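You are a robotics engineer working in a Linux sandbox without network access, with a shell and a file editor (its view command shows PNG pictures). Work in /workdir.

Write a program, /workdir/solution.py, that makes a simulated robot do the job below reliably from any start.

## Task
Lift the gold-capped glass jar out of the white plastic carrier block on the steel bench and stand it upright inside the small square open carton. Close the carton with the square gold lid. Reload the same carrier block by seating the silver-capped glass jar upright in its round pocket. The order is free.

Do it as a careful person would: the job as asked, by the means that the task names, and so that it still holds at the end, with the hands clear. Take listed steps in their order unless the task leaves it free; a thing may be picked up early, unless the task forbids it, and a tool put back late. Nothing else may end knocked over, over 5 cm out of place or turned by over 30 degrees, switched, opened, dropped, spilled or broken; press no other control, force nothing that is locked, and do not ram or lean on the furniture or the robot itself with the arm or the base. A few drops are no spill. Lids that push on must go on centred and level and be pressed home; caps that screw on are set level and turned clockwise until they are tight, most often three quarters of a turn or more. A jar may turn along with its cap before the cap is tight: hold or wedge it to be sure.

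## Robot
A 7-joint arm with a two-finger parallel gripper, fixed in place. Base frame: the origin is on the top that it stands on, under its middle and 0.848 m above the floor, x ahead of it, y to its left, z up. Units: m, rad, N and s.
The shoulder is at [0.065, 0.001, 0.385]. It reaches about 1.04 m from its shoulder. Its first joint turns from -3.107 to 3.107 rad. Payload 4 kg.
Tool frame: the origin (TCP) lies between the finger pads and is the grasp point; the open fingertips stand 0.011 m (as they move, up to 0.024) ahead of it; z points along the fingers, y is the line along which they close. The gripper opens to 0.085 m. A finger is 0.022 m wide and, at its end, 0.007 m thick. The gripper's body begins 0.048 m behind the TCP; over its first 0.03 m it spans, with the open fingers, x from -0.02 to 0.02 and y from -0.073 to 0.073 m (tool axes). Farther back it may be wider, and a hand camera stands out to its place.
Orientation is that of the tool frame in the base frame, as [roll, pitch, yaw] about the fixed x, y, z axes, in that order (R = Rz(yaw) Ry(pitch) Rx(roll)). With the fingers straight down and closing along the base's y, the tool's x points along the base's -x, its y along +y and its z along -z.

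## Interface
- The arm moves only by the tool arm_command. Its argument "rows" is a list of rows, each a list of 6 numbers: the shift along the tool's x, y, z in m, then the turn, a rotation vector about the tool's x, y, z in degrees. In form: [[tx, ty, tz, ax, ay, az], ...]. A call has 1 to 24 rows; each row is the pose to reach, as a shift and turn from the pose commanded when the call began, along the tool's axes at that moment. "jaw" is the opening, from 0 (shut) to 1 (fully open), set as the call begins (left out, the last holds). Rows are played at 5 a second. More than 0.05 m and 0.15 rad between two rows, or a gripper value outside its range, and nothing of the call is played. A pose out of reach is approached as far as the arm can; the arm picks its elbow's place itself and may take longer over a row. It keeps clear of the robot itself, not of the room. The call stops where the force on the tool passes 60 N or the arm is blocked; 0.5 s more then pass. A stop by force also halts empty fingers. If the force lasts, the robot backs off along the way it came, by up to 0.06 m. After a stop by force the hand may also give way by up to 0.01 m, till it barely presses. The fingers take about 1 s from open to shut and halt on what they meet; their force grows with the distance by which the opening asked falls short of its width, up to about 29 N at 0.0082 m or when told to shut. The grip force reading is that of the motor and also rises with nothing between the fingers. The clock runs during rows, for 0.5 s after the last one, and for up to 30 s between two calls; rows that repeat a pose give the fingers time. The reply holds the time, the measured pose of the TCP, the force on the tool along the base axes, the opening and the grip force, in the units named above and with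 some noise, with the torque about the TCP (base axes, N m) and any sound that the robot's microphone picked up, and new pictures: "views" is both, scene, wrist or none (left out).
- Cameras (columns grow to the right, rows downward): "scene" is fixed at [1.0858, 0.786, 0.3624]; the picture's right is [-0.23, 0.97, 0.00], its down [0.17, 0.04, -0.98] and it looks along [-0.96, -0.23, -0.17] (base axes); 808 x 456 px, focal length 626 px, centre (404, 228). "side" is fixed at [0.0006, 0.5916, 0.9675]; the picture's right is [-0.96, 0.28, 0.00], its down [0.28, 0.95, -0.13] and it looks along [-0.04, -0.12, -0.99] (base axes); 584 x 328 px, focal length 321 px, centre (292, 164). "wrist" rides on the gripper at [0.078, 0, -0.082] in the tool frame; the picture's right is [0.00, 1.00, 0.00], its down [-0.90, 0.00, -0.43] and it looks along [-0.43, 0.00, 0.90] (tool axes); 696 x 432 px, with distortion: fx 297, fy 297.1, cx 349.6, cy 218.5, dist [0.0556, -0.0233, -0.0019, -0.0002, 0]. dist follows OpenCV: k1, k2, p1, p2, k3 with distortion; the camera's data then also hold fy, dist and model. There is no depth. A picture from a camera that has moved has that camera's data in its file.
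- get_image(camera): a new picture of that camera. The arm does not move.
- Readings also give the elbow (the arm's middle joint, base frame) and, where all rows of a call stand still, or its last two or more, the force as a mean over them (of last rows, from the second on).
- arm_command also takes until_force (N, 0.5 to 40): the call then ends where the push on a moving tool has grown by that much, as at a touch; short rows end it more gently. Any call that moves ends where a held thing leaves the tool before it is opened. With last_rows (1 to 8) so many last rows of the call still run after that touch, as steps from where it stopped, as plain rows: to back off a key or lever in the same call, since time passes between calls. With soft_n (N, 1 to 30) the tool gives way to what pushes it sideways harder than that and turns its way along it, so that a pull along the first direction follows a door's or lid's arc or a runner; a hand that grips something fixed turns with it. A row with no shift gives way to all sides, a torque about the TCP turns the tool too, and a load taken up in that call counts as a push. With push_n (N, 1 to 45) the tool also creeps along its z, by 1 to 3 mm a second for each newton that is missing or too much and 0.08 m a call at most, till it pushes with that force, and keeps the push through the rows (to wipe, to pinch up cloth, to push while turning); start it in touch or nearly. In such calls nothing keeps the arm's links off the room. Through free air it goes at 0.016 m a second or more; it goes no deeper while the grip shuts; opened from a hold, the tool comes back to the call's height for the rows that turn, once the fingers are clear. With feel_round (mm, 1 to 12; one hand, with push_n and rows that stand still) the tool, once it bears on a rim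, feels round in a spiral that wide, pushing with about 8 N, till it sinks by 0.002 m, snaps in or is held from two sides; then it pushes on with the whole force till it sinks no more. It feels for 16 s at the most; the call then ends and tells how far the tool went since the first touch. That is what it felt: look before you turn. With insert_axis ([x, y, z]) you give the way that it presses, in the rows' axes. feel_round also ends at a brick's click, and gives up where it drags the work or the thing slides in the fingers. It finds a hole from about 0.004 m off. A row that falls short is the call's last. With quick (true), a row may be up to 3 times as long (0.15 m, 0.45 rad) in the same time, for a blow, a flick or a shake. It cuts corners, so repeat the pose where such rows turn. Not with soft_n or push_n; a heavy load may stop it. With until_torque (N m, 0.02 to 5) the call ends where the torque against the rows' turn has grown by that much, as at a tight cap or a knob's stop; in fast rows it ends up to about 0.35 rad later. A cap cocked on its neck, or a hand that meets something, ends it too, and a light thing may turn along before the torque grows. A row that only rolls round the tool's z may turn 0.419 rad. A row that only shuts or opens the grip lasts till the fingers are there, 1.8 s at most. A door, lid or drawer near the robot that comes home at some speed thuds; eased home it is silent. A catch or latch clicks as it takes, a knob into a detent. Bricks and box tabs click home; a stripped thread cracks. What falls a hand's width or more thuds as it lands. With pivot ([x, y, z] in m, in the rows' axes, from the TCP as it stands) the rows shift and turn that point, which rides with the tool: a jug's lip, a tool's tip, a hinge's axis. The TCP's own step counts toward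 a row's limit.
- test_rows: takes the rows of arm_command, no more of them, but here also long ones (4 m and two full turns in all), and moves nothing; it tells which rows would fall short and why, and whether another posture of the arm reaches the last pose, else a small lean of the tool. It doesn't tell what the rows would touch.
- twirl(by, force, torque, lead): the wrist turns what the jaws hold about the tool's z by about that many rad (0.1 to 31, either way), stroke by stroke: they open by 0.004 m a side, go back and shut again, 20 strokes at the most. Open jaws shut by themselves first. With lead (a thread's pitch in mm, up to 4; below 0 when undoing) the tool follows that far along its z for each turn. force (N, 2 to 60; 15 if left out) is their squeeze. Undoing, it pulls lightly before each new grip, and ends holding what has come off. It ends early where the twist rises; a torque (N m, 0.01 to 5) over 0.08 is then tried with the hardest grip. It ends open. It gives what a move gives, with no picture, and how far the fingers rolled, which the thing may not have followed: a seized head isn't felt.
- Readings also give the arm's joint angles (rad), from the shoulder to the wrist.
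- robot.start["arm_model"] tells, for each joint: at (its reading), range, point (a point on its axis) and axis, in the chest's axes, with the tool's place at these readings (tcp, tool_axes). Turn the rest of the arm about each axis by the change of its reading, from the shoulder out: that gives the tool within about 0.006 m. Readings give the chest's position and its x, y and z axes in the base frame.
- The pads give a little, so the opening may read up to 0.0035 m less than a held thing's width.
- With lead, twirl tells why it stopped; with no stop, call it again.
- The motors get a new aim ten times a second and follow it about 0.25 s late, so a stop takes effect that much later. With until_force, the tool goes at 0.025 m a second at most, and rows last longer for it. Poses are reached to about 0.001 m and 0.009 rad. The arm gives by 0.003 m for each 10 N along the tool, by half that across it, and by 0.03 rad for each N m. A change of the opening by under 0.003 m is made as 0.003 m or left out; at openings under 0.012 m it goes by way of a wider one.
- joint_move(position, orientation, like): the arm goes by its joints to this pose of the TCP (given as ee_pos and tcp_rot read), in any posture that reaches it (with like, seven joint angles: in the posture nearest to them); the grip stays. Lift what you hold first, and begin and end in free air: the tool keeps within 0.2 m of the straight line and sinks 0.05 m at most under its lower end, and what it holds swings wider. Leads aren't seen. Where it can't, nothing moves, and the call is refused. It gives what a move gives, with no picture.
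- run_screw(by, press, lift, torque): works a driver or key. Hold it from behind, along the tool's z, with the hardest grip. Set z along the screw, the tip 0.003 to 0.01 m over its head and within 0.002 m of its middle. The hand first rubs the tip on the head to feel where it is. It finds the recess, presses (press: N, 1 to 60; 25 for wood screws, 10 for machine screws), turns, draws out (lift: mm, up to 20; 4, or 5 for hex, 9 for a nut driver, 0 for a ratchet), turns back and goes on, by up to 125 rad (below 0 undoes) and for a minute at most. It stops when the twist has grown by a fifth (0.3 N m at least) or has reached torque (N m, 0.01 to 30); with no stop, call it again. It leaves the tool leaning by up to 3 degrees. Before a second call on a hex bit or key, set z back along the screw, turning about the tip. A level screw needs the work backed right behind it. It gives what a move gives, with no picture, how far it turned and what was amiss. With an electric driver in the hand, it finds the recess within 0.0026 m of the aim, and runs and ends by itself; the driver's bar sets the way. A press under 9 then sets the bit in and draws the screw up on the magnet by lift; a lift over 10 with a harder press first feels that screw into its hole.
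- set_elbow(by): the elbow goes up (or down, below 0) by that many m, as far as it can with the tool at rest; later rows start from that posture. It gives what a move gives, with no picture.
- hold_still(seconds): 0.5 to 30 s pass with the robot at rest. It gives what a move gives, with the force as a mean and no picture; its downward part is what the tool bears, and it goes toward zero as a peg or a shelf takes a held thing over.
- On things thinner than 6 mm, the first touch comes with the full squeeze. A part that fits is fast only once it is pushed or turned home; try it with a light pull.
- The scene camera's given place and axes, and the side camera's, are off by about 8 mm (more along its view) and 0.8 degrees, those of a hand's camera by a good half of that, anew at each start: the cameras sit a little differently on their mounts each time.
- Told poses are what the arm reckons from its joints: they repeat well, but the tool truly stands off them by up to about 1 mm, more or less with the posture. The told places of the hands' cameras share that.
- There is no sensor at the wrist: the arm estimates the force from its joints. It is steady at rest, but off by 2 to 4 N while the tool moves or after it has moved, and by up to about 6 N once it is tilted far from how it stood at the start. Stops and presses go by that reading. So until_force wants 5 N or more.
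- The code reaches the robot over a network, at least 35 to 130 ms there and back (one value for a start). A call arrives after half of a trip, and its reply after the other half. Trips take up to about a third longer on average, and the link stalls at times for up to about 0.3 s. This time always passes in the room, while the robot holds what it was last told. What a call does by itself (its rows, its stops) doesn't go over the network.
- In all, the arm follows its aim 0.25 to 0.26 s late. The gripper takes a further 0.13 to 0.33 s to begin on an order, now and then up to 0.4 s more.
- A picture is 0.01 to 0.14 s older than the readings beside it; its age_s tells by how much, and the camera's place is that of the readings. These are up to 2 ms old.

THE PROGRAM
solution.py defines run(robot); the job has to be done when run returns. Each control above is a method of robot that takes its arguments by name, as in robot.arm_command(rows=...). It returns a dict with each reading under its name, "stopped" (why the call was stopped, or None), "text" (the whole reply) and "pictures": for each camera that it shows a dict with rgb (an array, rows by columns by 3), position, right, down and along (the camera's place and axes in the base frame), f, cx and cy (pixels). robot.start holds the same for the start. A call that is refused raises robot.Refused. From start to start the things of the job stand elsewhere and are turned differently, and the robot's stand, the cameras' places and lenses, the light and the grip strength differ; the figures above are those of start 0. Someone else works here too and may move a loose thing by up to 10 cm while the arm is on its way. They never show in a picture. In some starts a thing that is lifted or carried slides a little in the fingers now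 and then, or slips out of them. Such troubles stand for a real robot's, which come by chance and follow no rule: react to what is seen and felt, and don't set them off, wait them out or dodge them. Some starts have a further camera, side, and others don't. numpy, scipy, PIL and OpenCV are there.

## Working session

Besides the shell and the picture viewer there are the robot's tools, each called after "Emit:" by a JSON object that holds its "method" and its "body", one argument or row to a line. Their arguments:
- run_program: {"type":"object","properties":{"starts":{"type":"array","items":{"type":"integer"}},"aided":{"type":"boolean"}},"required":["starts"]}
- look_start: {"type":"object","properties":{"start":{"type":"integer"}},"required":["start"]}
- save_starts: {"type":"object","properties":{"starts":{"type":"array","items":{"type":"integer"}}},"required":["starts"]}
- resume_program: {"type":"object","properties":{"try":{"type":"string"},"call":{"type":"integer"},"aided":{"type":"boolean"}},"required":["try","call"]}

Start 0 reads:
time_s: 0.0
ee_pos: [-0.2209, 0.4031, 0.3598]
tcp_rot: [3.141, 0.0, -3.141]
force: [0.0, 0.0, 0.0]
moment: [0.0, 0.0, 0.0]
width: 0.0851
gripper_force: 0.2
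joint angles: [1.67, 0.63, -0.911, 1.372, 0.494, 1.375, 0.562]
elbow: [0.044, 0.243, 0.728]
chest position: [0.0, -0.0002, 0.385]
chest axes: [[1.0, -0.0002, 0.0], [0.0002, 1.0, 0.0], [0.0, 0.0, 1.0]]
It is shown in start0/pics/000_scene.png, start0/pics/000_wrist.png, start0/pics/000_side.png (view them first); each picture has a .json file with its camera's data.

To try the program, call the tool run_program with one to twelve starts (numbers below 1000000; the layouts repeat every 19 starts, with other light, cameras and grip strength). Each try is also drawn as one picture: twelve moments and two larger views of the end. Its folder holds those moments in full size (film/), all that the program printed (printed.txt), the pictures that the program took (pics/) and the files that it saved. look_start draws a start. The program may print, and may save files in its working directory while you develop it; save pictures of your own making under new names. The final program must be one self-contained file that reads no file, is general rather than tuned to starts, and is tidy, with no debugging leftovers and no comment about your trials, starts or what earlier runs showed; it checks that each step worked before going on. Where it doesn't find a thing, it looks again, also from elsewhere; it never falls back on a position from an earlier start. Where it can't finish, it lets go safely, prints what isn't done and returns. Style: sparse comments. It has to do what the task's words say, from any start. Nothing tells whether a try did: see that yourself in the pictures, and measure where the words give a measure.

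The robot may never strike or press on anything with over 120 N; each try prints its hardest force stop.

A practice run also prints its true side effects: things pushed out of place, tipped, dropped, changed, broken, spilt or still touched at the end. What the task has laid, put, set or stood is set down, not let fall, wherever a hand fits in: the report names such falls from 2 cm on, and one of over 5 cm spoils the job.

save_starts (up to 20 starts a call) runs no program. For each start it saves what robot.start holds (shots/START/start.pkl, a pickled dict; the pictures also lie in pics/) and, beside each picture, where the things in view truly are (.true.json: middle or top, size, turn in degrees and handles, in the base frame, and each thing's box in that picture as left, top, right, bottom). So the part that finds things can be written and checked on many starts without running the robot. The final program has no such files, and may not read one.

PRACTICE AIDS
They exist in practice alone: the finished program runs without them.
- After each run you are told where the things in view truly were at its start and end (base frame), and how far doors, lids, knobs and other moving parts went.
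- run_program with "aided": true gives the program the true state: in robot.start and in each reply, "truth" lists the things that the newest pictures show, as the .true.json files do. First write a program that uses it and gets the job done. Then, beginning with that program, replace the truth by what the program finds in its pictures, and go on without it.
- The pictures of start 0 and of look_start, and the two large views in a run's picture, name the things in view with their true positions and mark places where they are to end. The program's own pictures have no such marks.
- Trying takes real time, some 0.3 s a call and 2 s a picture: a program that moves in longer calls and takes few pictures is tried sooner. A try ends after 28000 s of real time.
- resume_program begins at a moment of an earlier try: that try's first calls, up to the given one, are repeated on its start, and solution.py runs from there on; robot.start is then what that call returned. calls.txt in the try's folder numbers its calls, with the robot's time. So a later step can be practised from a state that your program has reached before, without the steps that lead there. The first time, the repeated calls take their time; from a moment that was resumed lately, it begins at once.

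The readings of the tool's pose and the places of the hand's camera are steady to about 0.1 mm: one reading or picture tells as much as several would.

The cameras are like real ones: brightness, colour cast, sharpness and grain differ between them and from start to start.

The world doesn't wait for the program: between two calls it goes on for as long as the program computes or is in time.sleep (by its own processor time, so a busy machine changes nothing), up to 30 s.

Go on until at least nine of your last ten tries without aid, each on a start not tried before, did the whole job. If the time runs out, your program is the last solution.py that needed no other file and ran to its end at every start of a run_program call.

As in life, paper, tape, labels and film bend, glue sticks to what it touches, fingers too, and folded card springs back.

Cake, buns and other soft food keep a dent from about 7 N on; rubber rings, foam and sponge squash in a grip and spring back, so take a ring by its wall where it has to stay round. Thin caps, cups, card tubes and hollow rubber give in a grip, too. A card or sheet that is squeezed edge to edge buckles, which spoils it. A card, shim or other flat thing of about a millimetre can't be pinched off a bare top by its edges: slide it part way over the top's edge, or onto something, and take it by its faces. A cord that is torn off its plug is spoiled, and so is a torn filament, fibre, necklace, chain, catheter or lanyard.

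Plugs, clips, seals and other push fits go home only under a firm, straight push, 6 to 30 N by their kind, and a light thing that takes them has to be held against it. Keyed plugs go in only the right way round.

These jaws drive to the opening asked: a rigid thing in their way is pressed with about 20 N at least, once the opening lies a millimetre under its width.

```bash
cd /workdir; ls -laR . | head -50; cat start0/pics/*.json; python3 -c "import numpy, scipy, cv2, PIL; print(numpy.__version__, scipy.__version__, cv2.__version__, PIL.__version__)"; nproc; free -g
```

```text
.:
total 16
drwxr-xr-x  4 agent agent 4096 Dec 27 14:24 .
drwxr-xr-x 22 root  root  4096 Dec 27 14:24 ..
drwxr-xr-x  2 agent agent 4096 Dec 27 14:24 pics
drwxr-xr-x  3 agent agent 4096 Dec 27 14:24 start0

./pics:
total 8
drwxr-xr-x 2 agent agent 4096 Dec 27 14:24 .
drwxr-xr-x 4 agent agent 4096 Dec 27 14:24 ..

./start0:
total 12
drwxr-xr-x 3 agent agent 4096 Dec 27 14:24 .
drwxr-xr-x 4 agent agent 4096 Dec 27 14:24 ..
drwxr-xr-x 2 agent agent 4096 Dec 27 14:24 pics

./start0/pics:
total 1104
drwxr-xr-x 2 agent agent   4096 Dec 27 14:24 .
drwxr-xr-x 3 agent agent   4096 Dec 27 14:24 ..
-rw-r--r-- 1 agent agent    195 Jan  1  1970 000_scene.json
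-rw-r--r-- 1 agent agent 396898 Jan  1  1970 000_scene.png
-rw-r--r-- 1 agent agent    198 Jan  1  1970 000_side.json
-rw-r--r-- 1 agent agent 275449 Jan  1  1970 000_side.png
-rw-r--r-- 1 agent agent    274 Jan  1  1970 000_wrist.json
-rw-r--r-- 1 agent agent 432542 Jan  1  1970 000_wrist.png
{"position": [1.0858, 0.786, 0.3624], "right": [-0.233, 0.9725, 0.0], "down": [0.1682, 0.0403, -0.9849], "along": [-0.9578, -0.2295, -0.173], "f": 626.4, "cx": 404.0, "cy": 228.0, "age_s": 0.027}{"position": [0.0006, 0.5916, 0.9675], "right": [-0.9596, 0.2814, 0.0], "down": [0.2791, 0.9517, -0.1284], "along": [-0.0361, -0.1232, -0.9917], "f": 321.2, "cx": 292.0, "cy": 164.0, "age_s": 0.021}{"position": [-0.2985, 0.4023, 0.4429], "right": [-0.0001, 1.0, 0.0021], "down": [0.903, -0.0008, 0.4296], "along": [0.4296, 0.002, -0.903], "f": 297.0, "cx": 349.6, "cy": 218.5, "fy": 297.1, "dist": [0.0556, -0.0233, -0.0019, -0.0002, 0], "model": "radial", "age_s": 0.031}2.3.5 1.16.1 4.12.0 12.3.0
2
               total        used        free      shared  buff/cache   available
Mem:               3           0           3           0           0           3
Swap:              0           0           0
```

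View /workdir/start0/pics/000_scene.png

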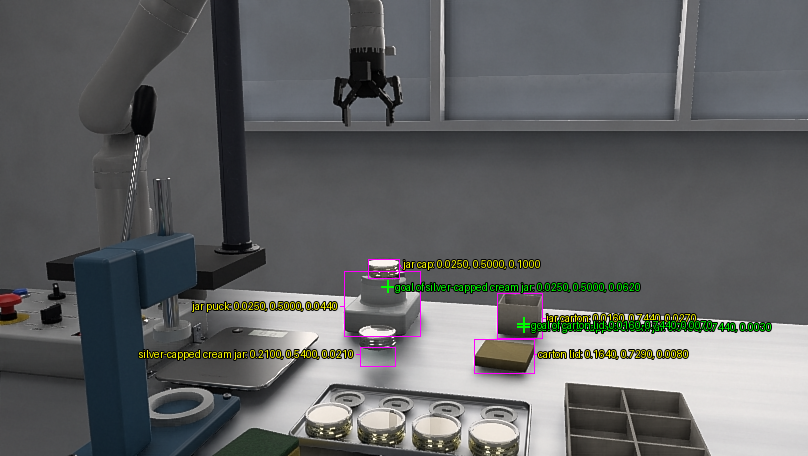

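View /workdir/start0/pics/000_wrist.png

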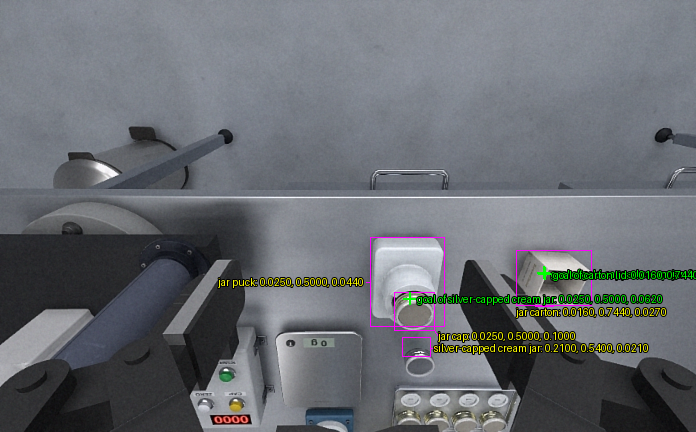

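View /workdir/start0/pics/000_side.png

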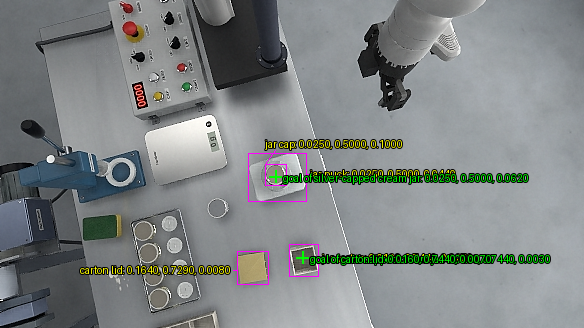

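Emit:
{"method": "save_starts", "body": {
  "starts": [0,1,2,3,4,5,6,7,8,9,10,11,12,13,14,15,16,17,18]
}}

```text
shots/0: start.pkl, pics/000_scene.true.json, pics/000_wrist.true.json, pics/000_side.true.json
shots/1: start.pkl, pics/000_scene.true.json, pics/000_wrist.true.json, pics/000_side.true.json
shots/2: start.pkl, pics/000_scene.true.json, pics/000_wrist.true.json, pics/000_side.true.json
shots/3: start.pkl, pics/000_scene.true.json, pics/000_wrist.true.json, pics/000_side.true.json
shots/4: start.pkl, pics/000_scene.true.json, pics/000_wrist.true.json, pics/000_side.true.json
shots/5: start.pkl, pics/000_scene.true.json, pics/000_wrist.true.json, pics/000_side.true.json
shots/6: start.pkl, pics/000_scene.true.json, pics/000_wrist.true.json, pics/000_side.true.json
shots/7: start.pkl, pics/000_scene.true.json, pics/000_wrist.true.json, pics/000_side.true.json
shots/8: start.pkl, pics/000_scene.true.json, pics/000_wrist.true.json, pics/000_side.true.json
shots/9: start.pkl, pics/000_scene.true.json, pics/000_wrist.true.json, pics/000_side.true.json
shots/10: start.pkl, pics/000_scene.true.json, pics/000_wrist.true.json, pics/000_side.true.json
shots/11: start.pkl, pics/000_scene.true.json, pics/000_wrist.true.json, pics/000_side.true.json
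shots/12: start.pkl, pics/000_scene.true.json, pics/000_wrist.true.json, pics/000_side.true.json
shots/13: start.pkl, pics/000_scene.true.json, pics/000_wrist.true.json, pics/000_side.true.json
shots/14: start.pkl, pics/000_scene.true.json, pics/000_wrist.true.json, pics/000_side.true.json
shots/15: start.pkl, pics/000_scene.true.json, pics/000_wrist.true.json, pics/000_side.true.json
shots/16: start.pkl, pics/000_scene.true.json, pics/000_wrist.true.json, pics/000_side.true.json
shots/17: start.pkl, pics/000_scene.true.json, pics/000_wrist.true.json, pics/000_side.true.json
shots/18: start.pkl, pics/000_scene.true.json, pics/000_wrist.true.json, pics/000_side.true.json
```

```bash
cd /workdir; ls shots/0 shots/0/pics; cat shots/0/pics/000_scene.true.json; echo; cat shots/0/pics/000_wrist.true.json; python3 -c "
import pickle
s=pickle.load(open('shots/0/start.pkl','rb'))
for k,v in s.items():
    if k=='pictures':
        for c,p in v.items(): print(c,{a:(b if a!='rgb' else b.shape) for a,b in p.items()})
    else: print(k,v)
"
```

```text
shots/0:
pics
start.pkl

shots/0/pics:
000_scene.json
000_scene.png
000_scene.true.json
000_side.json
000_side.png
000_side.true.json
000_wrist.json
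000_wrist.png
000_wrist.true.json
{"time_s": 0.0, "things": [{"name": "gift box", "top": [0.016, 0.744, 0.003], "size": [0.062, 0.062], "yaw": -5.0}, {"name": "carton lid", "centre": [0.164, 0.729, 0.008], "size": [0.077, 0.077, 0.016], "yaw": -97.0, "tilt": 0, "foot_top_z": [0.0, 0.016], "box": [474, 339, 534, 373]}, {"name": "jar carton", "centre": [0.016, 0.744, 0.027], "size": [0.068, 0.068, 0.054], "yaw": -5.0, "tilt": 0, "foot_top_z": [0.0, 0.054], "box": [497, 293, 542, 338]}, {"name": "silver-capped cream jar", "centre": [0.21, 0.54, 0.021], "size": [0.054, 0.054, 0.041], "yaw": -90.0, "tilt": 0, "foot_top_z": [0.0, 0.041], "box": [360, 347, 395, 366]}, {"name": "puck", "top": [0.025, 0.5, 0.062], "size": [0.057, 0.057], "yaw": -90.0}, {"name": "jar cap", "centre": [0.025, 0.5, 0.1], "size": [0.056, 0.056, 0.021], "yaw": -90.0, "tilt": 0, "foot_top_z": [0.09, 0.111], "box": [368, 259, 399, 278]}, {"name": "jar puck", "centre": [0.025, 0.5, 0.044], "size": [0.111, 0.147, 0.089], "yaw": -90.0, "tilt": 0, "foot_top_z": [0.0, 0.089], "box": [344, 271, 420, 336]}]}
{"time_s": 0.0, "things": [{"name": "gift box", "top": [0.016, 0.744, 0.003], "size": [0.062, 0.062], "yaw": -5.0}, {"name": "carton lid", "centre": [0.164, 0.729, 0.008], "size": [0.077, 0.077, 0.016], "yaw": -97.0, "tilt": 0, "foot_top_z": [0.0, 0.016]}, {"name": "jar carton", "centre": [0.016, 0.744, 0.027], "size": [0.068, 0.068, 0.054], "yaw": -5.0, "tilt": 0, "foot_top_z": [0.0, 0.054], "box": [516, 250, 591, 305]}, {"name": "silver-capped cream jar", "centre": [0.21, 0.54, 0.021], "size": [0.054, 0.054, 0.041], "yaw": -90.0, "tilt": 0, "foot_top_z": [0.0, 0.041], "box": [402, 337, 430, 356]}, {"name": "puck", "top": [0.025, 0.5, 0.062], "size": [0.057, 0.057], "yaw": -90.0}, {"name": "jar cap", "centre":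 [0.025, 0.5, 0.1], "size": [0.056, 0.056, 0.021], "yaw": -90.0, "tilt": 0, "foot_top_z": [0.09, 0.111], "box": [394, 292, 434, 330]}, {"name": "jar puck", "centre": [0.025, 0.5, 0.044], "size": [0.111, 0.147, 0.089], "yaw": -90.0, "tilt": 0, "foot_top_z": [0.0, 0.089], "box": [370, 237, 444, 326]}]}stopped None
text time_s: 0.0
ee_pos: [-0.2209, 0.4031, 0.3598]
tcp_rot: [3.141, 0.0, -3.141]
force: [0.0, 0.0, 0.0]
moment: [0.0, 0.0, 0.0]
width: 0.0851
gripper_force: 0.2
joint angles: [1.67, 0.63, -0.911, 1.372, 0.494, 1.375, 0.562]
elbow: [0.044, 0.243, 0.728]
chest position: [0.0, -0.0002, 0.385]
chest axes: [[1.0, -0.0002, 0.0], [0.0002, 1.0, 0.0], [0.0, 0.0, 1.0]]
time_s 0.0
ee_pos [-0.2209, 0.4031, 0.3598]
tcp_rot [3.141, 0.0, -3.141]
force [0.0, 0.0, 0.0]
moment [0.0, 0.0, 0.0]
width 0.0851
gripper_force 0.2
joint angles [1.67, 0.63, -0.911, 1.372, 0.494, 1.375, 0.562]
elbow [0.044, 0.243, 0.728]
chest position [0.0, -0.0002, 0.385]
chest axes [[1.0, -0.0002, 0.0], [0.0002, 1.0, 0.0], [0.0, 0.0, 1.0]]
scene {'position': array([1.0858, 0.786 , 0.3624]), 'right': array([-0.233 ,  0.9725,  0.    ]), 'down': array([ 0.1682,  0.0403, -0.9849]), 'along': array([-0.9578, -0.2295, -0.173 ]), 'f': 626.4, 'cx': 404.0, 'cy': 228.0, 'age_s': 0.027, 'rgb': (456, 808, 3)}
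wrist {'position': array([-0.2985,  0.4023,  0.4429]), 'right': array([-1.0e-04,  1.0e+00,  2.1e-03]), 'down': array([ 9.030e-01, -8.000e-04,  4.296e-01]), 'along': array([ 0.4296,  0.002 , -0.903 ]), 'f': 297.0, 'cx': 349.6, 'cy': 218.5, 'fy': 297.1, 'dist': array([ 0.0556, -0.0233, -0.0019, -0.0002,  0.    ]), 'model': 'radial', 'age_s': 0.031, 'rgb': (432, 696, 3)}
side {'position': array([6.000e-04, 5.916e-01, 9.675e-01]), 'right': array([-0.9596,  0.2814,  0.    ]), 'down': array([ 0.2791,  0.9517, -0.1284]), 'along': array([-0.0361, -0.1232, -0.9917]), 'f': 321.2, 'cx': 292.0, 'cy': 164.0, 'age_s': 0.021, 'rgb': (328, 584, 3)}
arm_model {'at': [1.66993, 0.63024, -0.91071, 1.37218, 0.49463, 1.37462, 0.562], 'range': [[-3.05433, 3.05433], [-2.19911, 2.19911], [-3.05433, 3.05433], [0.03491, 2.53073], [-3.05433, 3.05433], [-2.04204, 2.04204], [-3.05433, 3.05433]], 'point': [[0.06, 0.0, -0.1283], [0.0653, 0.0005, 0.0], [0.0594, 0.1245, 0.17], [0.0437, 0.2435, 0.3429], [-0.1328, 0.3479, 0.3053], [-0.2209, 0.4031, 0.2846], [-0.2209, 0.403, 0.1172]], 'axis': [[0.0, 0.0, 1.0], [-0.9951, -0.0989, 0.0], [0.0583, -0.5864, -0.8079], [-0.5471, -0.6957, 0.4655], [0.8301, -0.5224, 0.1949], [-0.5326, -0.8464, -0.0002], [-0.0001, -0.0002, 1.0]], 'slides': [False, False, False, False, False, False, False], 'tcp': [-0.2209, 0.403, -0.0249], 'tool_axes': [[-1.0, -0.0005, -0.0001], [-0.0005, 1.0, 0.0002], [0.0001, 0.0002, -1.0]]}
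```

```bash
cd /workdir; python3 -c "
import pickle, json, numpy as np
np.set_printoptions(precision=3, suppress=True)
for i in range(19):
    s=pickle.load(open(f'shots/{i}/start.pkl','rb'))
    print('==',i,s['ee_pos'],s['tcp_rot'],s['joint angles'], s['chest position'])
    for c,p in s['pictures'].items(): print('   ',c,p['position'],p['along'],p['f'],p['rgb'].shape)
    t=json.load(open(f'shots/{i}/pics/000_scene.true.json'))
    for th in t['things']: print('      ',th['name'],th.get('centre',th.get('top')),th['size'],th['yaw'],th.get('foot_top_z',''))
"
```

```text
== 0 [-0.2209, 0.4031, 0.3598] [3.141, 0.0, -3.141] [1.67, 0.63, -0.911, 1.372, 0.494, 1.375, 0.562] [0.0, -0.0002, 0.385]
    scene [1.086 0.786 0.362] [-0.958 -0.23  -0.173] 626.4 (456, 808, 3)
    wrist [-0.298  0.402  0.443] [ 0.43   0.002 -0.903] 297.0 (432, 696, 3)
    side [0.001 0.592 0.968] [-0.036 -0.123 -0.992] 321.2 (328, 584, 3)
       gift box [0.016, 0.744, 0.003] [0.062, 0.062] -5.0 
       carton lid [0.164, 0.729, 0.008] [0.077, 0.077, 0.016] -97.0 [0.0, 0.016]
       jar carton [0.016, 0.744, 0.027] [0.068, 0.068, 0.054] -5.0 [0.0, 0.054]
       silver-capped cream jar [0.21, 0.54, 0.021] [0.054, 0.054, 0.041] -90.0 [0.0, 0.041]
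       puck [0.025, 0.5, 0.062] [0.057, 0.057] -90.0 
       jar cap [0.025, 0.5, 0.1] [0.056, 0.056, 0.021] -90.0 [0.09, 0.111]
       jar puck [0.025, 0.5, 0.044] [0.111, 0.147, 0.089] -90.0 [0.0, 0.089]
== 1 [-0.0623, 0.455, 0.3693] [-3.14, 0.0, -3.141] [1.7, 0.429, -0.201, 1.44, 0.087, 1.283, 1.236] [-0.0001, -0.0001, 0.3846]
    scene [0.874 0.406 0.379] [-0.96   0.157 -0.234] 626.4 (456, 808, 3)
    wrist [-0.139  0.456  0.453] [ 0.431  0.    -0.902] 297.0 (432, 696, 3)
    side [-0.004  0.689  1.011] [ 0.031 -0.164 -0.986] 312.2 (328, 584, 3)
       gold-capped cream jar [0.025, 0.5, 0.083] [0.054, 0.054, 0.041] -90.0 [0.062, 0.103]
       gift box [0.04, 0.854, 0.003] [0.062, 0.062] -143.0 
       carton lid [0.14, 0.664, 0.008] [0.077, 0.077, 0.016] -15.0 [0.0, 0.016]
       jar carton [0.04, 0.854, 0.027] [0.068, 0.068, 0.054] -143.0 [0.0, 0.054]
       silver-capped cream jar [0.21, 0.54, 0.021] [0.054, 0.054, 0.041] -90.0 [0.0, 0.041]
       puck [0.025, 0.5, 0.062] [0.057, 0.057] -90.0 
       jar cap [0.025, 0.5, 0.1] [0.056, 0.056, 0.021] -90.0 [0.09, 0.111]
       jar puck [0.025, 0.5, 0.044] [0.111, 0.147, 0.089] -90.0 [0.0, 0.089]
       jar cap [0.21, 0.54, 0.038] [0.056, 0.056, 0.021] -90.0 [0.028, 0.049]
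== 2 [0.2688, 0.3346, 0.3324] [3.141, 0.0, 3.14] [0.941, 0.284, -0.089, 1.775, 0.028, 1.084, 2.101] [0.0, -0.0, 0.3848]
    scene [-0.591  0.5    0.503] [ 0.905 -0.025 -0.425] 626.4 (456, 808, 3)
    wrist [0.191 0.335 0.416] [ 0.43  -0.001 -0.902] 297.0 (432, 696, 3)
    side [-0.001  0.609  0.966] [ 0.14  -0.158 -0.978] 383.6 (328, 584, 3)
       gold-capped cream jar [0.025, 0.5, 0.083] [0.054, 0.054, 0.041] -90.0 [0.062, 0.103]
       gift box [0.044, 0.722, 0.003] [0.062, 0.062] -170.0 
       carton lid [0.185, 0.755, 0.008] [0.077, 0.077, 0.016] 39.0 [0.0, 0.016]
       jar carton [0.044, 0.722, 0.027] [0.068, 0.068, 0.054] -170.0 [0.0, 0.054]
       silver-capped cream jar [0.21, 0.54, 0.021] [0.054, 0.054, 0.041] -90.0 [0.0, 0.041]
       puck [0.025, 0.5, 0.062] [0.057, 0.057] -90.0 Traceback (most recent call last):
  File "<string>", line 9, in <module>
    for th in t['things']: print('      ',th['name'],th.get('centre',th.get('top')),th['size'],th['yaw'],th.get('foot_top_z',''))
                                                                                    ~~^^^^^^^^
KeyError: 'size'
```

```bash
cd /workdir; python3 -c "
import pickle, json, numpy as np
np.set_printoptions(precision=3, suppress=True)
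for i in range(19):
    s=pickle.load(open(f'shots/{i}/start.pkl','rb'))
    print('==',i,s['ee_pos'],s['tcp_rot'],s['joint angles'])
    for c,p in s['pictures'].items():
        if c!='wrist': print('   ',c,p['position'],p['along'],p['f'],p['rgb'].shape)
    seen=set()
    for c in s['pictures']:
      t=json.load(open(f'shots/{i}/pics/000_{c}.true.json'))
      for th in t['things']:
        key=(th['name'],str(th.get('centre',th.get('top'))))
        if key in seen: continue
        seen.add(key)
        if th['name'] in('gift box','puck','jar cap'): continue
        if 'size' not in th: print('      ',th); continue
        print('      ',th['name'],th.get('centre',th.get('top')),th['size'] if i<1 or th['name'] in ('jar carton',) else '',th['yaw'])
"
```

```text
== 0 [-0.2209, 0.4031, 0.3598] [3.141, 0.0, -3.141] [1.67, 0.63, -0.911, 1.372, 0.494, 1.375, 0.562]
    scene [1.086 0.786 0.362] [-0.958 -0.23  -0.173] 626.4 (456, 808, 3)
    side [0.001 0.592 0.968] [-0.036 -0.123 -0.992] 321.2 (328, 584, 3)
       carton lid [0.164, 0.729, 0.008] [0.077, 0.077, 0.016] -97.0
       jar carton [0.016, 0.744, 0.027] [0.068, 0.068, 0.054] -5.0
       silver-capped cream jar [0.21, 0.54, 0.021] [0.054, 0.054, 0.041] -90.0
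       jar puck [0.025, 0.5, 0.044] [0.111, 0.147, 0.089] -90.0
== 1 [-0.0623, 0.455, 0.3693] [-3.14, 0.0, -3.141] [1.7, 0.429, -0.201, 1.44, 0.087, 1.283, 1.236]
    scene [0.874 0.406 0.379] [-0.96   0.157 -0.234] 626.4 (456, 808, 3)
    side [-0.004  0.689  1.011] [ 0.031 -0.164 -0.986] 312.2 (328, 584, 3)
       gold-capped cream jar [0.025, 0.5, 0.083]  -90.0
       carton lid [0.14, 0.664, 0.008]  -15.0
       jar carton [0.04, 0.854, 0.027] [0.068, 0.068, 0.054] -143.0
       silver-capped cream jar [0.21, 0.54, 0.021]  -90.0
       jar puck [0.025, 0.5, 0.044]  -90.0
== 2 [0.2688, 0.3346, 0.3324] [3.141, 0.0, 3.14] [0.941, 0.284, -0.089, 1.775, 0.028, 1.084, 2.101]
    scene [-0.591  0.5    0.503] [ 0.905 -0.025 -0.425] 626.4 (456, 808, 3)
    side [-0.001  0.609  0.966] [ 0.14  -0.158 -0.978] 383.6 (328, 584, 3)
       gold-capped cream jar [0.025, 0.5, 0.083]  -90.0
       carton lid [0.185, 0.755, 0.008]  39.0
       jar carton [0.044, 0.722, 0.027] [0.068, 0.068, 0.054] -170.0
       silver-capped cream jar [0.21, 0.54, 0.021]  -90.0
       {'name': 'press lever', 'centre': [0.455, 0.322, 0.302], 'handles': [[0.427, 0.322, 0.379]], 'moves': 'turns', 'axis': [0.0, -1.0, 0.0], 'pivot': [0.49, 0.322, 0.205], 'now': -0.0, 'shut_open': [0.0, 90.0], 'box': [482, 37, 502, 132]}
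       {'name': 'press ram', 'centre': [0.46, 0.36, 0.185], 'moves': 'slides', 'axis': [0.0, 0.0, -1.0], 'now': -0.0, 'shut_open': [0.0, 0.056], 'box': [452, 73, 476, 183]}
       {'name': 'capper button', 'centre': [0.29, 0.185, 0.068], 'moves': 'slides', 'axis': [0.0, 0.0, -1.0], 'now': -0.0, 'shut_open': [0.0, 0.003], 'box': [579, 236, 594, 246]}
       {'name': 'outfeed start button', 'centre': [0.205, 0.18, 0.068], 'moves': 'slides', 'axis': [0.0, 0.0, -1.0], 'now': -0.0, 'shut_open': [0.0, 0.003], 'box': [599, 261, 615, 272]}
       check scale [0.265, 0.345, 0.009]  -90.0
       {'name': 'check scale tare button', 'centre': [0.179, 0.29, 0.019], 'handles': [[0.179, 0.29, 0.021]], 'moves': 'slides', 'axis': [0.0, 0.0, -1.0], 'now': -0.0, 'shut_open': [0.0, 0.002], 'box': [526, 303, 539, 310]}
       {'name': 'counter reset button', 'centre': [0.29, 0.125, 0.068], 'moves': 'slides', 'axis': [0.0, 0.0, -1.0], 'now': -0.0, 'shut_open': [0.0, 0.003], 'box': [616, 235, 631, 245]}
       {'name': 'outfeed stop button', 'centre': [0.205, 0.12, 0.068], 'moves': 'slides', 'axis': [0.0, 0.0, -1.0], 'now': -0.0, 'shut_open': [0.0, 0.003], 'box': [639, 260, 656, 271]}
== 3 [0.0465, 0.431, 0.2863] [-3.141, 0.002, -3.141] [1.524, 0.419, -0.106, 1.74, 0.054, 0.984, 1.491]
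    scene [-0.618  0.192  0.316] [ 0.897  0.416 -0.147] 626.4 (456, 808, 3)
    side [-0.207  0.525  0.95 ] [ 0.338  0.006 -0.941] 450.6 (328, 584, 3)
       gold-capped cream jar [0.025, 0.5, 0.083]  -90.0
       carton lid [0.152, 0.848, 0.008]  9.0
       jar carton [-0.016, 0.704, 0.027] [0.068, 0.068, 0.054] -127.0
       silver-capped cream jar [0.21, 0.54, 0.021]  -90.0
       jar puck [0.025, 0.5, 0.044]  -90.0
       {'name': 'check scale tare button', 'centre': [0.179, 0.29, 0.019], 'handles': [[0.179, 0.29, 0.021]], 'moves': 'slides', 'axis': [0.0, 0.0, -1.0], 'now': -0.0, 'shut_open': [0.0, 0.002], 'box': [594, 366, 609, 372]}
       check scale [0.265, 0.345, 0.009]  -90.0
       {'name': 'outfeed start button', 'centre': [0.205, 0.18, 0.068], 'moves': 'slides', 'axis': [0.0, 0.0, -1.0], 'now': -0.0, 'shut_open': [0.0, 0.003]}
       {'name': 'packing drawer', 'centre': [0.052, 0.52, -0.11], 'handles': [[-0.13, 0.52, -0.105]], 'moves': 'slides', 'axis': [-1.0, 0.0, 0.0], 'now': 0.0, 'shut_open': [0.0, 0.34], 'box': [162, 438, 226, 456]}
       {'name': 'capper button', 'centre': [0.29, 0.185, 0.068], 'moves': 'slides', 'axis': [0.0, 0.0, -1.0], 'now': -0.0, 'shut_open': [0.0, 0.003]}
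       {'name': 'outfeed stop button', 'centre': [0.205, 0.12, 0.068], 'moves': 'slides', 'axis': [0.0, 0.0, -1.0], 'now': -0.0, 'shut_open': [0.0, 0.003]}
       {'name': 'press lever', 'centre': [0.455, 0.322, 0.302], 'handles': [[0.427, 0.322, 0.379]], 'moves': 'turns', 'axis': [0.0, -1.0, 0.0], 'pivot': [0.49, 0.322, 0.205], 'now': -0.0, 'shut_open': [0.0, 90.0], 'box': [605, 75, 623, 208]}
== 4 [0.4099, -0.2367, 0.3011] [-3.142, -0.002, 3.14] [-0.309, 0.387, 0.396, 1.758, -0.169, 1.03, -2.377]
    scene [ 1.002 -0.812  0.427] [-0.384  0.869 -0.312] 626.4 (456, 808, 3)
    side [0.761 0.01  1.026] [-0.156 -0.12  -0.981] 381.2 (328, 584, 3)
       gold-capped cream jar [0.55, -0.025, 0.083]  180.0
       carton lid [0.969, -0.142, 0.008]  80.0
       jar carton [0.833, 0.026, 0.027] [0.068, 0.068, 0.054] 46.0
       silver-capped cream jar [0.59, -0.21, 0.021]  180.0
       {'name': 'press ram', 'centre': [0.41, -0.46, 0.185], 'moves': 'slides', 'axis': [0.0, 0.0, -1.0], 'now': -0.0, 'shut_open': [0.0, 0.056], 'box': [0, 301, 34, 358]}
       check scale [0.395, -0.265, 0.009]  180.0
       {'name': 'check scale tare button', 'centre': [0.34, -0.179, 0.019], 'handles': [[0.34, -0.179, 0.021]], 'moves': 'slides', 'axis': [0.0, 0.0, -1.0], 'now': -0.0, 'shut_open': [0.0, 0.002], 'box': [165, 303, 178, 309]}
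       {'name': 'outfeed start button', 'centre': [0.23, -0.205, 0.068], 'moves': 'slides', 'axis': [0.0, 0.0, -1.0], 'now': -0.0, 'shut_open': [0.0, 0.003], 'box': [90, 265, 107, 275]}
       {'name': 'capper button', 'centre': [0.235, -0.29, 0.068], 'moves': 'slides', 'axis': [0.0, 0.0, -1.0], 'now': -0.0, 'shut_open': [0.0, 0.003], 'box': [40, 287, 59, 298]}
       {'name': 'counter reset button', 'centre': [0.175, -0.29, 0.068], 'moves': 'slides', 'axis': [0.0, 0.0, -1.0], 'now': -0.0, 'shut_open': [0.0, 0.003]}
       {'name': 'outfeed stop button', 'centre': [0.17, -0.205, 0.068], 'moves': 'slides', 'axis': [0.0, 0.0, -1.0], 'now': -0.0, 'shut_open': [0.0, 0.003], 'box': [62, 259, 78, 269]}
       inner plug [0.593, -0.364, 0.007]  180.0
== 5 [-0.1261, 0.4428, 0.3248] [3.138, 0.002, -3.138] [1.688, 0.515, -0.44, 1.497, 0.23, 1.178, 0.981]
    scene [-0.538  0.047  0.395] [ 0.754  0.608 -0.248] 626.4 (456, 808, 3)
    side [0.034 0.473 0.994] [-0.032  0.09  -0.995] 326.0 (328, 584, 3)
       gold-capped cream jar [0.025, 0.5, 0.083]  -90.0
       carton lid [0.209, 0.721, 0.008]  -112.0
       jar carton [-0.018, 0.762, 0.027] [0.068, 0.068, 0.054] 155.0
       silver-capped cream jar [0.21, 0.54, 0.021]  -90.0
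       jar puck [0.025, 0.5, 0.044]  -90.0
== 6 [0.3689, 0.2617, 0.2935] [-3.141, -0.002, 3.14] [0.532, 0.365, -0.222, 1.808, 0.094, 0.979, 2.346]
    scene [-0.664  0.643  0.352] [ 0.971 -0.115 -0.208] 626.4 (456, 808, 3)
    side [0.398 0.622 1.026] [-0.327 -0.045 -0.944] 450.6 (328, 584, 3)
       carton lid [0.23, 0.881, 0.008]  -133.0
       jar carton [0.07, 0.79, 0.027] [0.068, 0.068, 0.054] -176.0
       silver-capped cream jar [0.21, 0.54, 0.021]  -90.0
       {'name': 'press lever', 'centre': [0.455, 0.322, 0.302], 'handles': [[0.427, 0.322, 0.379]], 'moves': 'turns', 'axis': [0.0, -1.0, 0.0], 'pivot': [0.49, 0.322, 0.205], 'now': -0.0, 'shut_open': [0.0, 90.0], 'box': [490, 50, 511, 168]}
       {'name': 'press ram', 'centre': [0.46, 0.36, 0.185], 'moves': 'slides', 'axis': [0.0, 0.0, -1.0], 'now': -0.0, 'shut_open': [0.0, 0.056], 'box': [463, 110, 485, 213]}
       {'name': 'capper button', 'centre': [0.29, 0.185, 0.068], 'moves': 'slides', 'axis': [0.0, 0.0, -1.0], 'now': -0.0, 'shut_open': [0.0, 0.003], 'box': [592, 250, 606, 258]}
       {'name': 'counter reset button', 'centre': [0.29, 0.125, 0.068], 'moves': 'slides', 'axis': [0.0, 0.0, -1.0], 'now': -0.0, 'shut_open': [0.0, 0.003], 'box': [625, 249, 639, 256]}
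       {'name': 'outfeed start button', 'centre': [0.205, 0.18, 0.068], 'moves': 'slides', 'axis': [0.0, 0.0, -1.0], 'now': -0.0, 'shut_open': [0.0, 0.003], 'box': [617, 264, 630, 272]}
       {'name': 'outfeed speed dial', 'centre': [0.315, 0.055, 0.072], 'handles': [[0.315, 0.055, 0.078]], 'moves': 'turns', 'axis': [0.0, 0.0, -1.0], 'pivot': [0.315, 0.055, 0.06], 'now': 60.0, 'shut_open': [0.0, 120.0], 'box': [655, 236, 672, 253]}
       check scale [0.265, 0.345, 0.009]  -90.0
       {'name': 'outfeed stop button', 'centre': [0.205, 0.12, 0.068], 'moves': 'slides', 'axis': [0.0, 0.0, -1.0], 'now': -0.0, 'shut_open': [0.0, 0.003]}
       {'name': 'check scale tare button', 'centre': [0.179, 0.29, 0.019], 'handles': [[0.179, 0.29, 0.021]], 'moves': 'slides', 'axis': [0.0, 0.0, -1.0], 'now': -0.0, 'shut_open': [0.0, 0.002], 'box': [555, 305, 567, 310]}
       {'name': 'gripper lift switch', 'centre': [0.205, 0.045, 0.072], 'handles': [[0.205, 0.045, 0.078]], 'moves': 'turns', 'axis': [0.0, 0.0, -1.0], 'pivot': [0.205, 0.045, 0.06], 'now': 0.0, 'shut_open': [0.0, 90.0], 'box': [695, 253, 719, 261]}
       {'name': 'emergency stop button', 'centre': [0.315, -0.025, 0.088], 'handles': [[0.315, -0.025, 0.09]], 'moves': 'slides', 'axis': [0.0, 0.0, -1.0], 'now': 0.0, 'shut_open': [0.0, 0.008], 'box': [695, 228, 721, 245]}
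== 7 [-0.0964, 0.4497, 0.3801] [3.141, 0.0, -3.142] [1.623, 0.461, -0.443, 1.393, 0.197, 1.33, 1.068]
    scene [1.022 0.966 0.564] [-0.85  -0.397 -0.347] 626.4 (456, 808, 3)
    side [0.28  0.583 0.94 ] [-0.29  -0.149 -0.946] 436.8 (328, 584, 3)
       gold-capped cream jar [0.025, 0.45, 0.083]  -90.0
       carton lid [0.147, 0.715, 0.008]  57.0
       jar carton [0.041, 0.582, 0.027] [0.068, 0.068, 0.054] -74.0
       silver-capped cream jar [0.21, 0.49, 0.021]  -90.0
       jar puck [0.025, 0.45, 0.044]  -90.0
== 8 [0.0691, 0.4183, 0.337] [3.141, 0.0, -3.141] [1.471, 0.332, -0.101, 1.691, 0.037, 1.121, 1.559]
    scene [0.884 0.501 0.444] [-0.944  0.131 -0.304] 626.4 (456, 808, 3)
    side [-0.169  0.544  0.956] [ 0.359  0.063 -0.931] 450.6 (328, 584, 3)
       gold-capped cream jar [0.025, 0.55, 0.083]  -90.0
       carton lid [0.19, 0.883, 0.008]  22.0
       jar carton [0.04, 0.872, 0.027] [0.068, 0.068, 0.054] 63.0
       silver-capped cream jar [0.21, 0.59, 0.021]  -90.0
       jar puck [0.025, 0.55, 0.044]  -90.0
       {'name': 'check scale tare button', 'centre': [0.179, 0.34, 0.019], 'handles': [[0.179, 0.34, 0.021]], 'moves': 'slides', 'axis': [0.0, 0.0, -1.0], 'now': -0.0, 'shut_open': [0.0, 0.002]}
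       {'name': 'outfeed start button', 'centre': [0.205, 0.23, 0.068], 'moves': 'slides', 'axis': [0.0, 0.0, -1.0], 'now': -0.0, 'shut_open': [0.0, 0.003], 'box': [92, 360, 114, 375]}
       check scale [0.265, 0.395, 0.009]  -90.0
       {'name': 'press lever', 'centre': [0.455, 0.372, 0.302], 'handles': [[0.427, 0.372, 0.379]], 'moves': 'turns', 'axis': [0.0, -1.0, 0.0], 'pivot': [0.49, 0.372, 0.205], 'now': -0.0, 'shut_open': [0.0, 90.0], 'box': [123, 88, 166, 417]}
       {'name': 'outfeed stop button', 'centre': [0.205, 0.17, 0.068], 'moves': 'slides', 'axis': [0.0, 0.0, -1.0], 'now': -0.0, 'shut_open': [0.0, 0.003], 'box': [37, 364, 59, 379]}
       {'name': 'capper button', 'centre': [0.29, 0.235, 0.068], 'moves': 'slides', 'axis': [0.0, 0.0, -1.0], 'now': -0.0, 'shut_open': [0.0, 0.003], 'box': [70, 402, 94, 419]}
       {'name': 'press ram', 'centre': [0.46, 0.41, 0.185], 'moves': 'slides', 'axis': [0.0, 0.0, -1.0], 'now': -0.0, 'shut_open': [0.0, 0.056], 'box': [192, 242, 258, 456]}
== 9 [-0.1991, 0.3874, 0.344] [3.14, 0.0, -3.141] [1.632, 0.569, -0.864, 1.501, 0.442, 1.276, 0.597]
    scene [0.646 0.981 0.377] [-0.801 -0.517 -0.303] 542.7 (456, 808, 3)
    side [0.056 0.657 0.975] [-0.064 -0.183 -0.981] 323.8 (328, 584, 3)
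       gold-capped cream jar [0.025, 0.5, 0.083]  -90.0
       carton lid [0.198, 0.747, 0.008]  145.0
       jar carton [0.059, 0.755, 0.027] [0.068, 0.068, 0.054] -139.0
       silver-capped cream jar [0.21, 0.54, 0.021]  -90.0
       jar puck [0.025, 0.5, 0.044]  -90.0
== 10 [0.2377, 0.3938, 0.3313] [-3.142, 0.0, -3.141] [1.051, 0.368, -0.129, 1.658, 0.052, 1.119, 1.948]
    scene [0.826 0.44  0.392] [-0.958  0.047 -0.283] 623.9 (456, 808, 3)
    side [0.329 0.56  0.906] [-0.329 -0.108 -0.938] 450.1 (328, 584, 3)
       carton lid [0.21, 0.643, 0.008]  -173.0
       jar carton [-0.008, 0.623, 0.027] [0.068, 0.068, 0.054] -79.0
       silver-capped cream jar [0.21, 0.54, 0.021]  -90.0
       {'name': 'press lever', 'centre': [0.455, 0.322, 0.302], 'handles': [[0.427, 0.322, 0.379]], 'moves': 'turns', 'axis': [0.0, -1.0, 0.0], 'pivot': [0.49, 0.322, 0.205], 'now': -0.0, 'shut_open': [0.0, 90.0], 'box': [136, 20, 195, 407]}
       {'name': 'press ram', 'centre': [0.46, 0.36, 0.185], 'moves': 'slides', 'axis': [0.0, 0.0, -1.0], 'now': -0.0, 'shut_open': [0.0, 0.056], 'box': [217, 204, 283, 456]}
       check scale [0.265, 0.345, 0.009]  -90.0
       {'name': 'check scale tare button', 'centre': [0.179, 0.29, 0.019], 'handles': [[0.179, 0.29, 0.021]], 'moves': 'slides', 'axis': [0.0, 0.0, -1.0], 'now': -0.0, 'shut_open': [0.0, 0.002]}
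       {'name': 'capper button', 'centre': [0.29, 0.185, 0.068], 'moves': 'slides', 'axis': [0.0, 0.0, -1.0], 'now': -0.0, 'shut_open': [0.0, 0.003], 'box': [86, 393, 113, 412]}
       {'name': 'outfeed start button', 'centre': [0.205, 0.18, 0.068], 'moves': 'slides', 'axis': [0.0, 0.0, -1.0], 'now': -0.0, 'shut_open': [0.0, 0.003], 'box': [117, 351, 140, 366]}
       inner plug [0.364, 0.543, 0.007]  -90.0
       {'name': 'counter reset button', 'centre': [0.29, 0.125, 0.068], 'moves': 'slides', 'axis': [0.0, 0.0, -1.0], 'now': -0.0, 'shut_open': [0.0, 0.003], 'box': [20, 394, 48, 413]}
       {'name': 'outfeed stop button', 'centre': [0.205, 0.12, 0.068], 'moves': 'slides', 'axis': [0.0, 0.0, -1.0], 'now': -0.0, 'shut_open': [0.0, 0.003], 'box': [59, 352, 83, 367]}
== 11 [0.3054, 0.4295, 0.3248] [3.14, 0.0, -3.141] [0.979, 0.51, -0.112, 1.452, 0.059, 1.182, 2.042]
    scene [-0.555  0.295  0.487] [ 0.886  0.271 -0.376] 626.4 (456, 808, 3)
    side [-0.108  0.506  0.949] [ 0.344 -0.005 -0.939] 450.6 (328, 584, 3)
       gold-capped cream jar [0.025, 0.5, 0.083]  -90.0
       carton lid [0.249, 0.698, 0.008]  18.0
       jar carton [0.09, 0.765, 0.027] [0.068, 0.068, 0.054] 16.0
       silver-capped cream jar [0.21, 0.54, 0.021]  -90.0
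       {'name': 'press lever', 'centre': [0.455, 0.322, 0.302], 'handles': [[0.427, 0.322, 0.379]], 'moves': 'turns', 'axis': [0.0, -1.0, 0.0], 'pivot': [0.49, 0.322, 0.205], 'now': -0.0, 'shut_open': [0.0, 90.0], 'box': [563, 34, 593, 167]}
       {'name': 'press ram', 'centre': [0.46, 0.36, 0.185], 'moves': 'slides', 'axis': [0.0, 0.0, -1.0], 'now': -0.0, 'shut_open': [0.0, 0.056], 'box': [528, 100, 558, 216]}
       check scale [0.265, 0.345, 0.009]  -90.0
       inner plug [0.364, 0.543, 0.007]  -90.0
       {'name': 'capper button', 'centre': [0.29, 0.185, 0.068], 'moves': 'slides', 'axis': [0.0, 0.0, -1.0], 'now': -0.0, 'shut_open': [0.0, 0.003], 'box': [643, 291, 661, 303]}
       {'name': 'check scale tare button', 'centre': [0.179, 0.29, 0.019], 'handles': [[0.179, 0.29, 0.021]], 'moves': 'slides', 'axis': [0.0, 0.0, -1.0], 'now': -0.0, 'shut_open': [0.0, 0.002], 'box': [559, 352, 573, 361]}
       inner plug [0.364, 0.607, 0.007]  -90.0
== 12 [0.0853, 0.4394, 0.3692] [3.14, 0.0, 3.142] [1.449, 0.349, -0.086, 1.555, 0.031, 1.239, 1.602]
    scene [-0.619  0.731  0.368] [ 0.944 -0.223 -0.244] 626.4 (456, 808, 3)
    side [0.032 0.515 0.977] [ 0.025  0.084 -0.996] 301.3 (328, 584, 3)
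       gold-capped cream jar [0.025, 0.55, 0.083]  -90.0
       carton lid [0.233, 0.762, 0.008]  136.0
       jar carton [0.089, 0.817, 0.027] [0.068, 0.068, 0.054] -70.0
       silver-capped cream jar [0.21, 0.59, 0.021]  -90.0
       jar puck [0.025, 0.55, 0.044]  -90.0
       {'name': 'check scale tare button', 'centre': [0.179, 0.34, 0.019], 'handles': [[0.179, 0.34, 0.021]], 'moves': 'slides', 'axis': [0.0, 0.0, -1.0], 'now': -0.0, 'shut_open': [0.0, 0.002], 'box': [530, 307, 542, 313]}
       {'name': 'press lever', 'centre': [0.455, 0.372, 0.302], 'handles': [[0.427, 0.372, 0.379]], 'moves': 'turns', 'axis': [0.0, -1.0, 0.0], 'pivot': [0.49, 0.372, 0.205], 'now': -0.0, 'shut_open': [0.0, 90.0], 'box': [454, 56, 472, 166]}
       {'name': 'outfeed start button', 'centre': [0.205, 0.23, 0.068], 'moves': 'slides', 'axis': [0.0, 0.0, -1.0], 'now': -0.0, 'shut_open': [0.0, 0.003], 'box': [589, 264, 604, 272]}
       check scale [0.265, 0.395, 0.009]  -90.0
       {'name': 'capper button', 'centre': [0.29, 0.235, 0.068], 'moves': 'slides', 'axis': [0.0, 0.0, -1.0], 'now': -0.0, 'shut_open': [0.0, 0.003], 'box': [561, 249, 574, 257]}
       {'name': 'press ram', 'centre': [0.46, 0.41, 0.185], 'moves': 'slides', 'axis': [0.0, 0.0, -1.0], 'now': -0.0, 'shut_open': [0.0, 0.056], 'box': [427, 107, 450, 213]}
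       {'name': 'outfeed stop button', 'centre': [0.205, 0.17, 0.068], 'moves': 'slides', 'axis': [0.0, 0.0, -1.0], 'now': -0.0, 'shut_open': [0.0, 0.003], 'box': [624, 262, 638, 270]}
== 13 [0.1349, 0.4397, 0.3801] [-3.142, -0.002, -3.142] [1.344, 0.354, -0.077, 1.508, 0.026, 1.279, 1.717]
    scene [-0.564  0.78   0.373] [ 0.868 -0.406 -0.287] 556.9 (456, 808, 3)
    side [0.087 0.518 0.973] [ 0.043 -0.071 -0.997] 360.5 (328, 584, 3)
       gold-capped cream jar [0.025, 0.5, 0.083]  -90.0
       carton lid [0.247, 0.687, 0.008]  -1.0
       jar carton [0.032, 0.687, 0.027] [0.068, 0.068, 0.054] -20.0
       silver-capped cream jar [0.21, 0.54, 0.021]  -90.0
       {'name': 'press lever', 'centre': [0.455, 0.322, 0.302], 'handles': [[0.427, 0.322, 0.379]], 'moves': 'turns', 'axis': [0.0, -1.0, 0.0], 'pivot': [0.49, 0.322, 0.205], 'now': -0.0, 'shut_open': [0.0, 90.0], 'box': [390, 50, 412, 159]}
       jar puck [0.025, 0.5, 0.044]  -90.0
       {'name': 'press ram', 'centre': [0.46, 0.36, 0.185], 'moves': 'slides', 'axis': [0.0, 0.0, -1.0], 'now': -0.0, 'shut_open': [0.0, 0.056], 'box': [368, 106, 389, 203]}
       {'name': 'check scale tare button', 'centre': [0.179, 0.29, 0.019], 'handles': [[0.179, 0.29, 0.021]], 'moves': 'slides', 'axis': [0.0, 0.0, -1.0], 'now': -0.0, 'shut_open': [0.0, 0.002], 'box': [474, 284, 485, 289]}
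       check scale [0.265, 0.345, 0.009]  -90.0
       {'name': 'outfeed start button', 'centre': [0.205, 0.18, 0.068], 'moves': 'slides', 'axis': [0.0, 0.0, -1.0], 'now': -0.0, 'shut_open': [0.0, 0.003], 'box': [519, 243, 532, 250]}
       {'name': 'capper button', 'centre': [0.29, 0.185, 0.068], 'moves': 'slides', 'axis': [0.0, 0.0, -1.0], 'now': -0.0, 'shut_open': [0.0, 0.003], 'box': [490, 231, 502, 238]}
== 14 [-0.1712, 0.4264, 0.2834] [3.141, 0.0, -3.141] [1.723, 0.597, -0.552, 1.545, 0.339, 1.096, 0.789]
    scene [-0.726  0.437  0.415] [ 0.965  0.103 -0.242] 626.4 (456, 808, 3)
    side [-0.029  0.659  0.987] [ 0.107 -0.148 -0.983] 431.1 (328, 584, 3)
       gold-capped cream jar [0.025, 0.5, 0.083]  -90.0
       carton lid [0.139, 0.692, 0.008]  -150.0
       jar carton [0.101, 0.82, 0.027] [0.068, 0.068, 0.054] 83.0
       silver-capped cream jar [0.21, 0.54, 0.021]  -90.0
       jar puck [0.025, 0.5, 0.044]  -90.0
== 15 [-0.2303, 0.2979, 0.3792] [-3.141, -0.002, -3.141] [2.3, 0.284, -0.052, 1.611, 0.016, 1.244, 0.787]
    scene [-0.826  0.581  0.413] [ 0.966 -0.068 -0.25 ] 626.4 (456, 808, 3)
    side [-0.02   0.22   0.991] [ 0.111  0.357 -0.927] 311.5 (328, 584, 3)
       carton lid [0.197, 0.865, 0.008]  152.0
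       jar carton [0.012, 0.788, 0.027] [0.068, 0.068, 0.054] 77.0
       silver-capped cream jar [0.21, 0.49, 0.021]  -90.0
== 16 [0.245, 0.4847, 0.3106] [-3.14, 0.0, 3.14] [1.26, 0.571, 0.093, 1.386, -0.054, 1.187, 1.979]
    scene [0.885 0.462 0.454] [-0.941  0.045 -0.335] 626.4 (456, 808, 3)
    side [-0.199  0.375  1.327] [ 0.235  0.12  -0.964] 450.6 (328, 584, 3)
       carton lid [0.145, 0.763, 0.008]  -163.0
       jar carton [0.003, 0.77, 0.027] [0.068, 0.068, 0.054] -63.0
       silver-capped cream jar [0.21, 0.49, 0.021]  -90.0
       {'name': 'press lever', 'centre': [0.455, 0.272, 0.302], 'handles': [[0.427, 0.272, 0.379]], 'moves': 'turns', 'axis': [0.0, -1.0, 0.0], 'pivot': [0.49, 0.272, 0.205], 'now': -0.0, 'shut_open': [0.0, 90.0], 'box': [74, 80, 115, 400]}
       {'name': 'press ram', 'centre': [0.46, 0.31, 0.185], 'moves': 'slides', 'axis': [0.0, 0.0, -1.0], 'now': -0.0, 'shut_open': [0.0, 0.056], 'box': [137, 233, 210, 456]}
       inner plug [0.364, 0.493, 0.007]  -90.0
       inner plug [0.364, 0.557, 0.007]  -90.0
       inner plug [0.364, 0.622, 0.007]  -90.0
       check scale [0.265, 0.295, 0.009]  -90.0
       jar puck [0.025, 0.45, 0.044]  -90.0
== 17 [-0.0446, 0.4467, 0.3662] [3.14, 0.0, 3.141] [1.709, 0.396, -0.131, 1.496, 0.054, 1.253, 1.293]
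    scene [0.892 0.712 0.369] [-0.964 -0.114 -0.239] 626.4 (456, 808, 3)
    side [0.054 0.529 1.017] [ 0.03   0.039 -0.999] 295.9 (328, 584, 3)
       gold-capped cream jar [0.025, 0.5, 0.083]  -90.0
       carton lid [0.197, 0.872, 0.008]  -170.0
       jar carton [0.061, 0.75, 0.027] [0.068, 0.068, 0.054] 173.0
       silver-capped cream jar [0.21, 0.54, 0.021]  -90.0
       jar puck [0.025, 0.5, 0.044]  -90.0
       {'name': 'check scale tare button', 'centre': [0.179, 0.29, 0.019], 'handles': [[0.179, 0.29, 0.021]], 'moves': 'slides', 'axis': [0.0, 0.0, -1.0], 'now': -0.0, 'shut_open': [0.0, 0.002], 'box': [149, 355, 164, 363]}
== 18 [0.3631, -0.2117, 0.3187] [-3.14, 0.002, 3.14] [-0.253, 0.251, 0.447, 1.892, -0.126, 1.025, -2.391]
    scene [ 1.171 -0.846  0.329] [-0.513  0.84  -0.175] 626.4 (456, 808, 3)
    side [ 0.645 -0.344  1.05 ] [-0.02   0.237 -0.971] 450.6 (328, 584, 3)
       gold-capped cream jar [0.55, -0.025, 0.083]  180.0
       carton lid [0.738, -0.256, 0.008]  -138.0
       jar carton [0.972, -0.032, 0.027] [0.068, 0.068, 0.054] 134.0
       silver-capped cream jar [0.59, -0.21, 0.021]  180.0
       {'name': 'press lever', 'centre': [0.372, -0.455, 0.302], 'handles': [[0.372, -0.427, 0.379]], 'moves': 'turns', 'axis': [-1.0, 0.0, 0.0], 'pivot': [0.372, -0.49, 0.205], 'now': -0.0, 'shut_open': [0.0, 90.0], 'box': [0, 53, 31, 149]}
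       {'name': 'outfeed start button', 'centre': [0.23, -0.205, 0.068], 'moves': 'slides', 'axis': [0.0, 0.0, -1.0], 'now': -0.0, 'shut_open': [0.0, 0.003], 'box': [119, 270, 134, 277]}
       {'name': 'press ram', 'centre': [0.41, -0.46, 0.185], 'moves': 'slides', 'axis': [0.0, 0.0, -1.0], 'now': -0.0, 'shut_open': [0.0, 0.056], 'box': [1, 143, 46, 306]}
       {'name': 'capper button', 'centre': [0.235, -0.29, 0.068], 'moves': 'slides', 'axis': [0.0, 0.0, -1.0], 'now': -0.0, 'shut_open': [0.0, 0.003], 'box': [72, 281, 88, 289]}
       {'name': 'check scale tare button', 'centre': [0.34, -0.179, 0.019], 'handles': [[0.34, -0.179, 0.021]], 'moves': 'slides', 'axis': [0.0, 0.0, -1.0], 'now': -0.0, 'shut_open': [0.0, 0.002], 'box': [178, 306, 190, 311]}
       check scale [0.395, -0.265, 0.009]  180.0
       {'name': 'outfeed stop button', 'centre': [0.17, -0.205, 0.068], 'moves': 'slides', 'axis': [0.0, 0.0, -1.0], 'now': -0.0, 'shut_open': [0.0, 0.003], 'box': [98, 266, 112, 272]}
       {'name': 'counter reset button', 'centre': [0.175, -0.29, 0.068], 'moves': 'slides', 'axis': [0.0, 0.0, -1.0], 'now': -0.0, 'shut_open': [0.0, 0.003], 'box': [51, 276, 67, 283]}
```

```bash
cd /workdir; mkdir -p tmp; python3 -c "
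import pickle, numpy as np, cv2
for cam,sc in (('scene',0.6),('wrist',0.7),('side',0.8)):
    ims=[]
    for i in range(19):
        s=pickle.load(open(f'shots/{i}/start.pkl','rb'))
        im=cv2.resize(s['pictures'][cam]['rgb'][:,:,::-1].copy(),None,fx=sc,fy=sc,interpolation=cv2.INTER_AREA)
        cv2.putText(im,str(i),(5,20),0,0.7,(0,255,255),2)
        ims.append(im)
    ims.append(ims[0]*0)
    cv2.imwrite(f'tmp/all_{cam}.png',np.vstack([np.hstack(ims[r*4:r*4+4]) for r in range(5)]))
"
```

```text
(no output)
```

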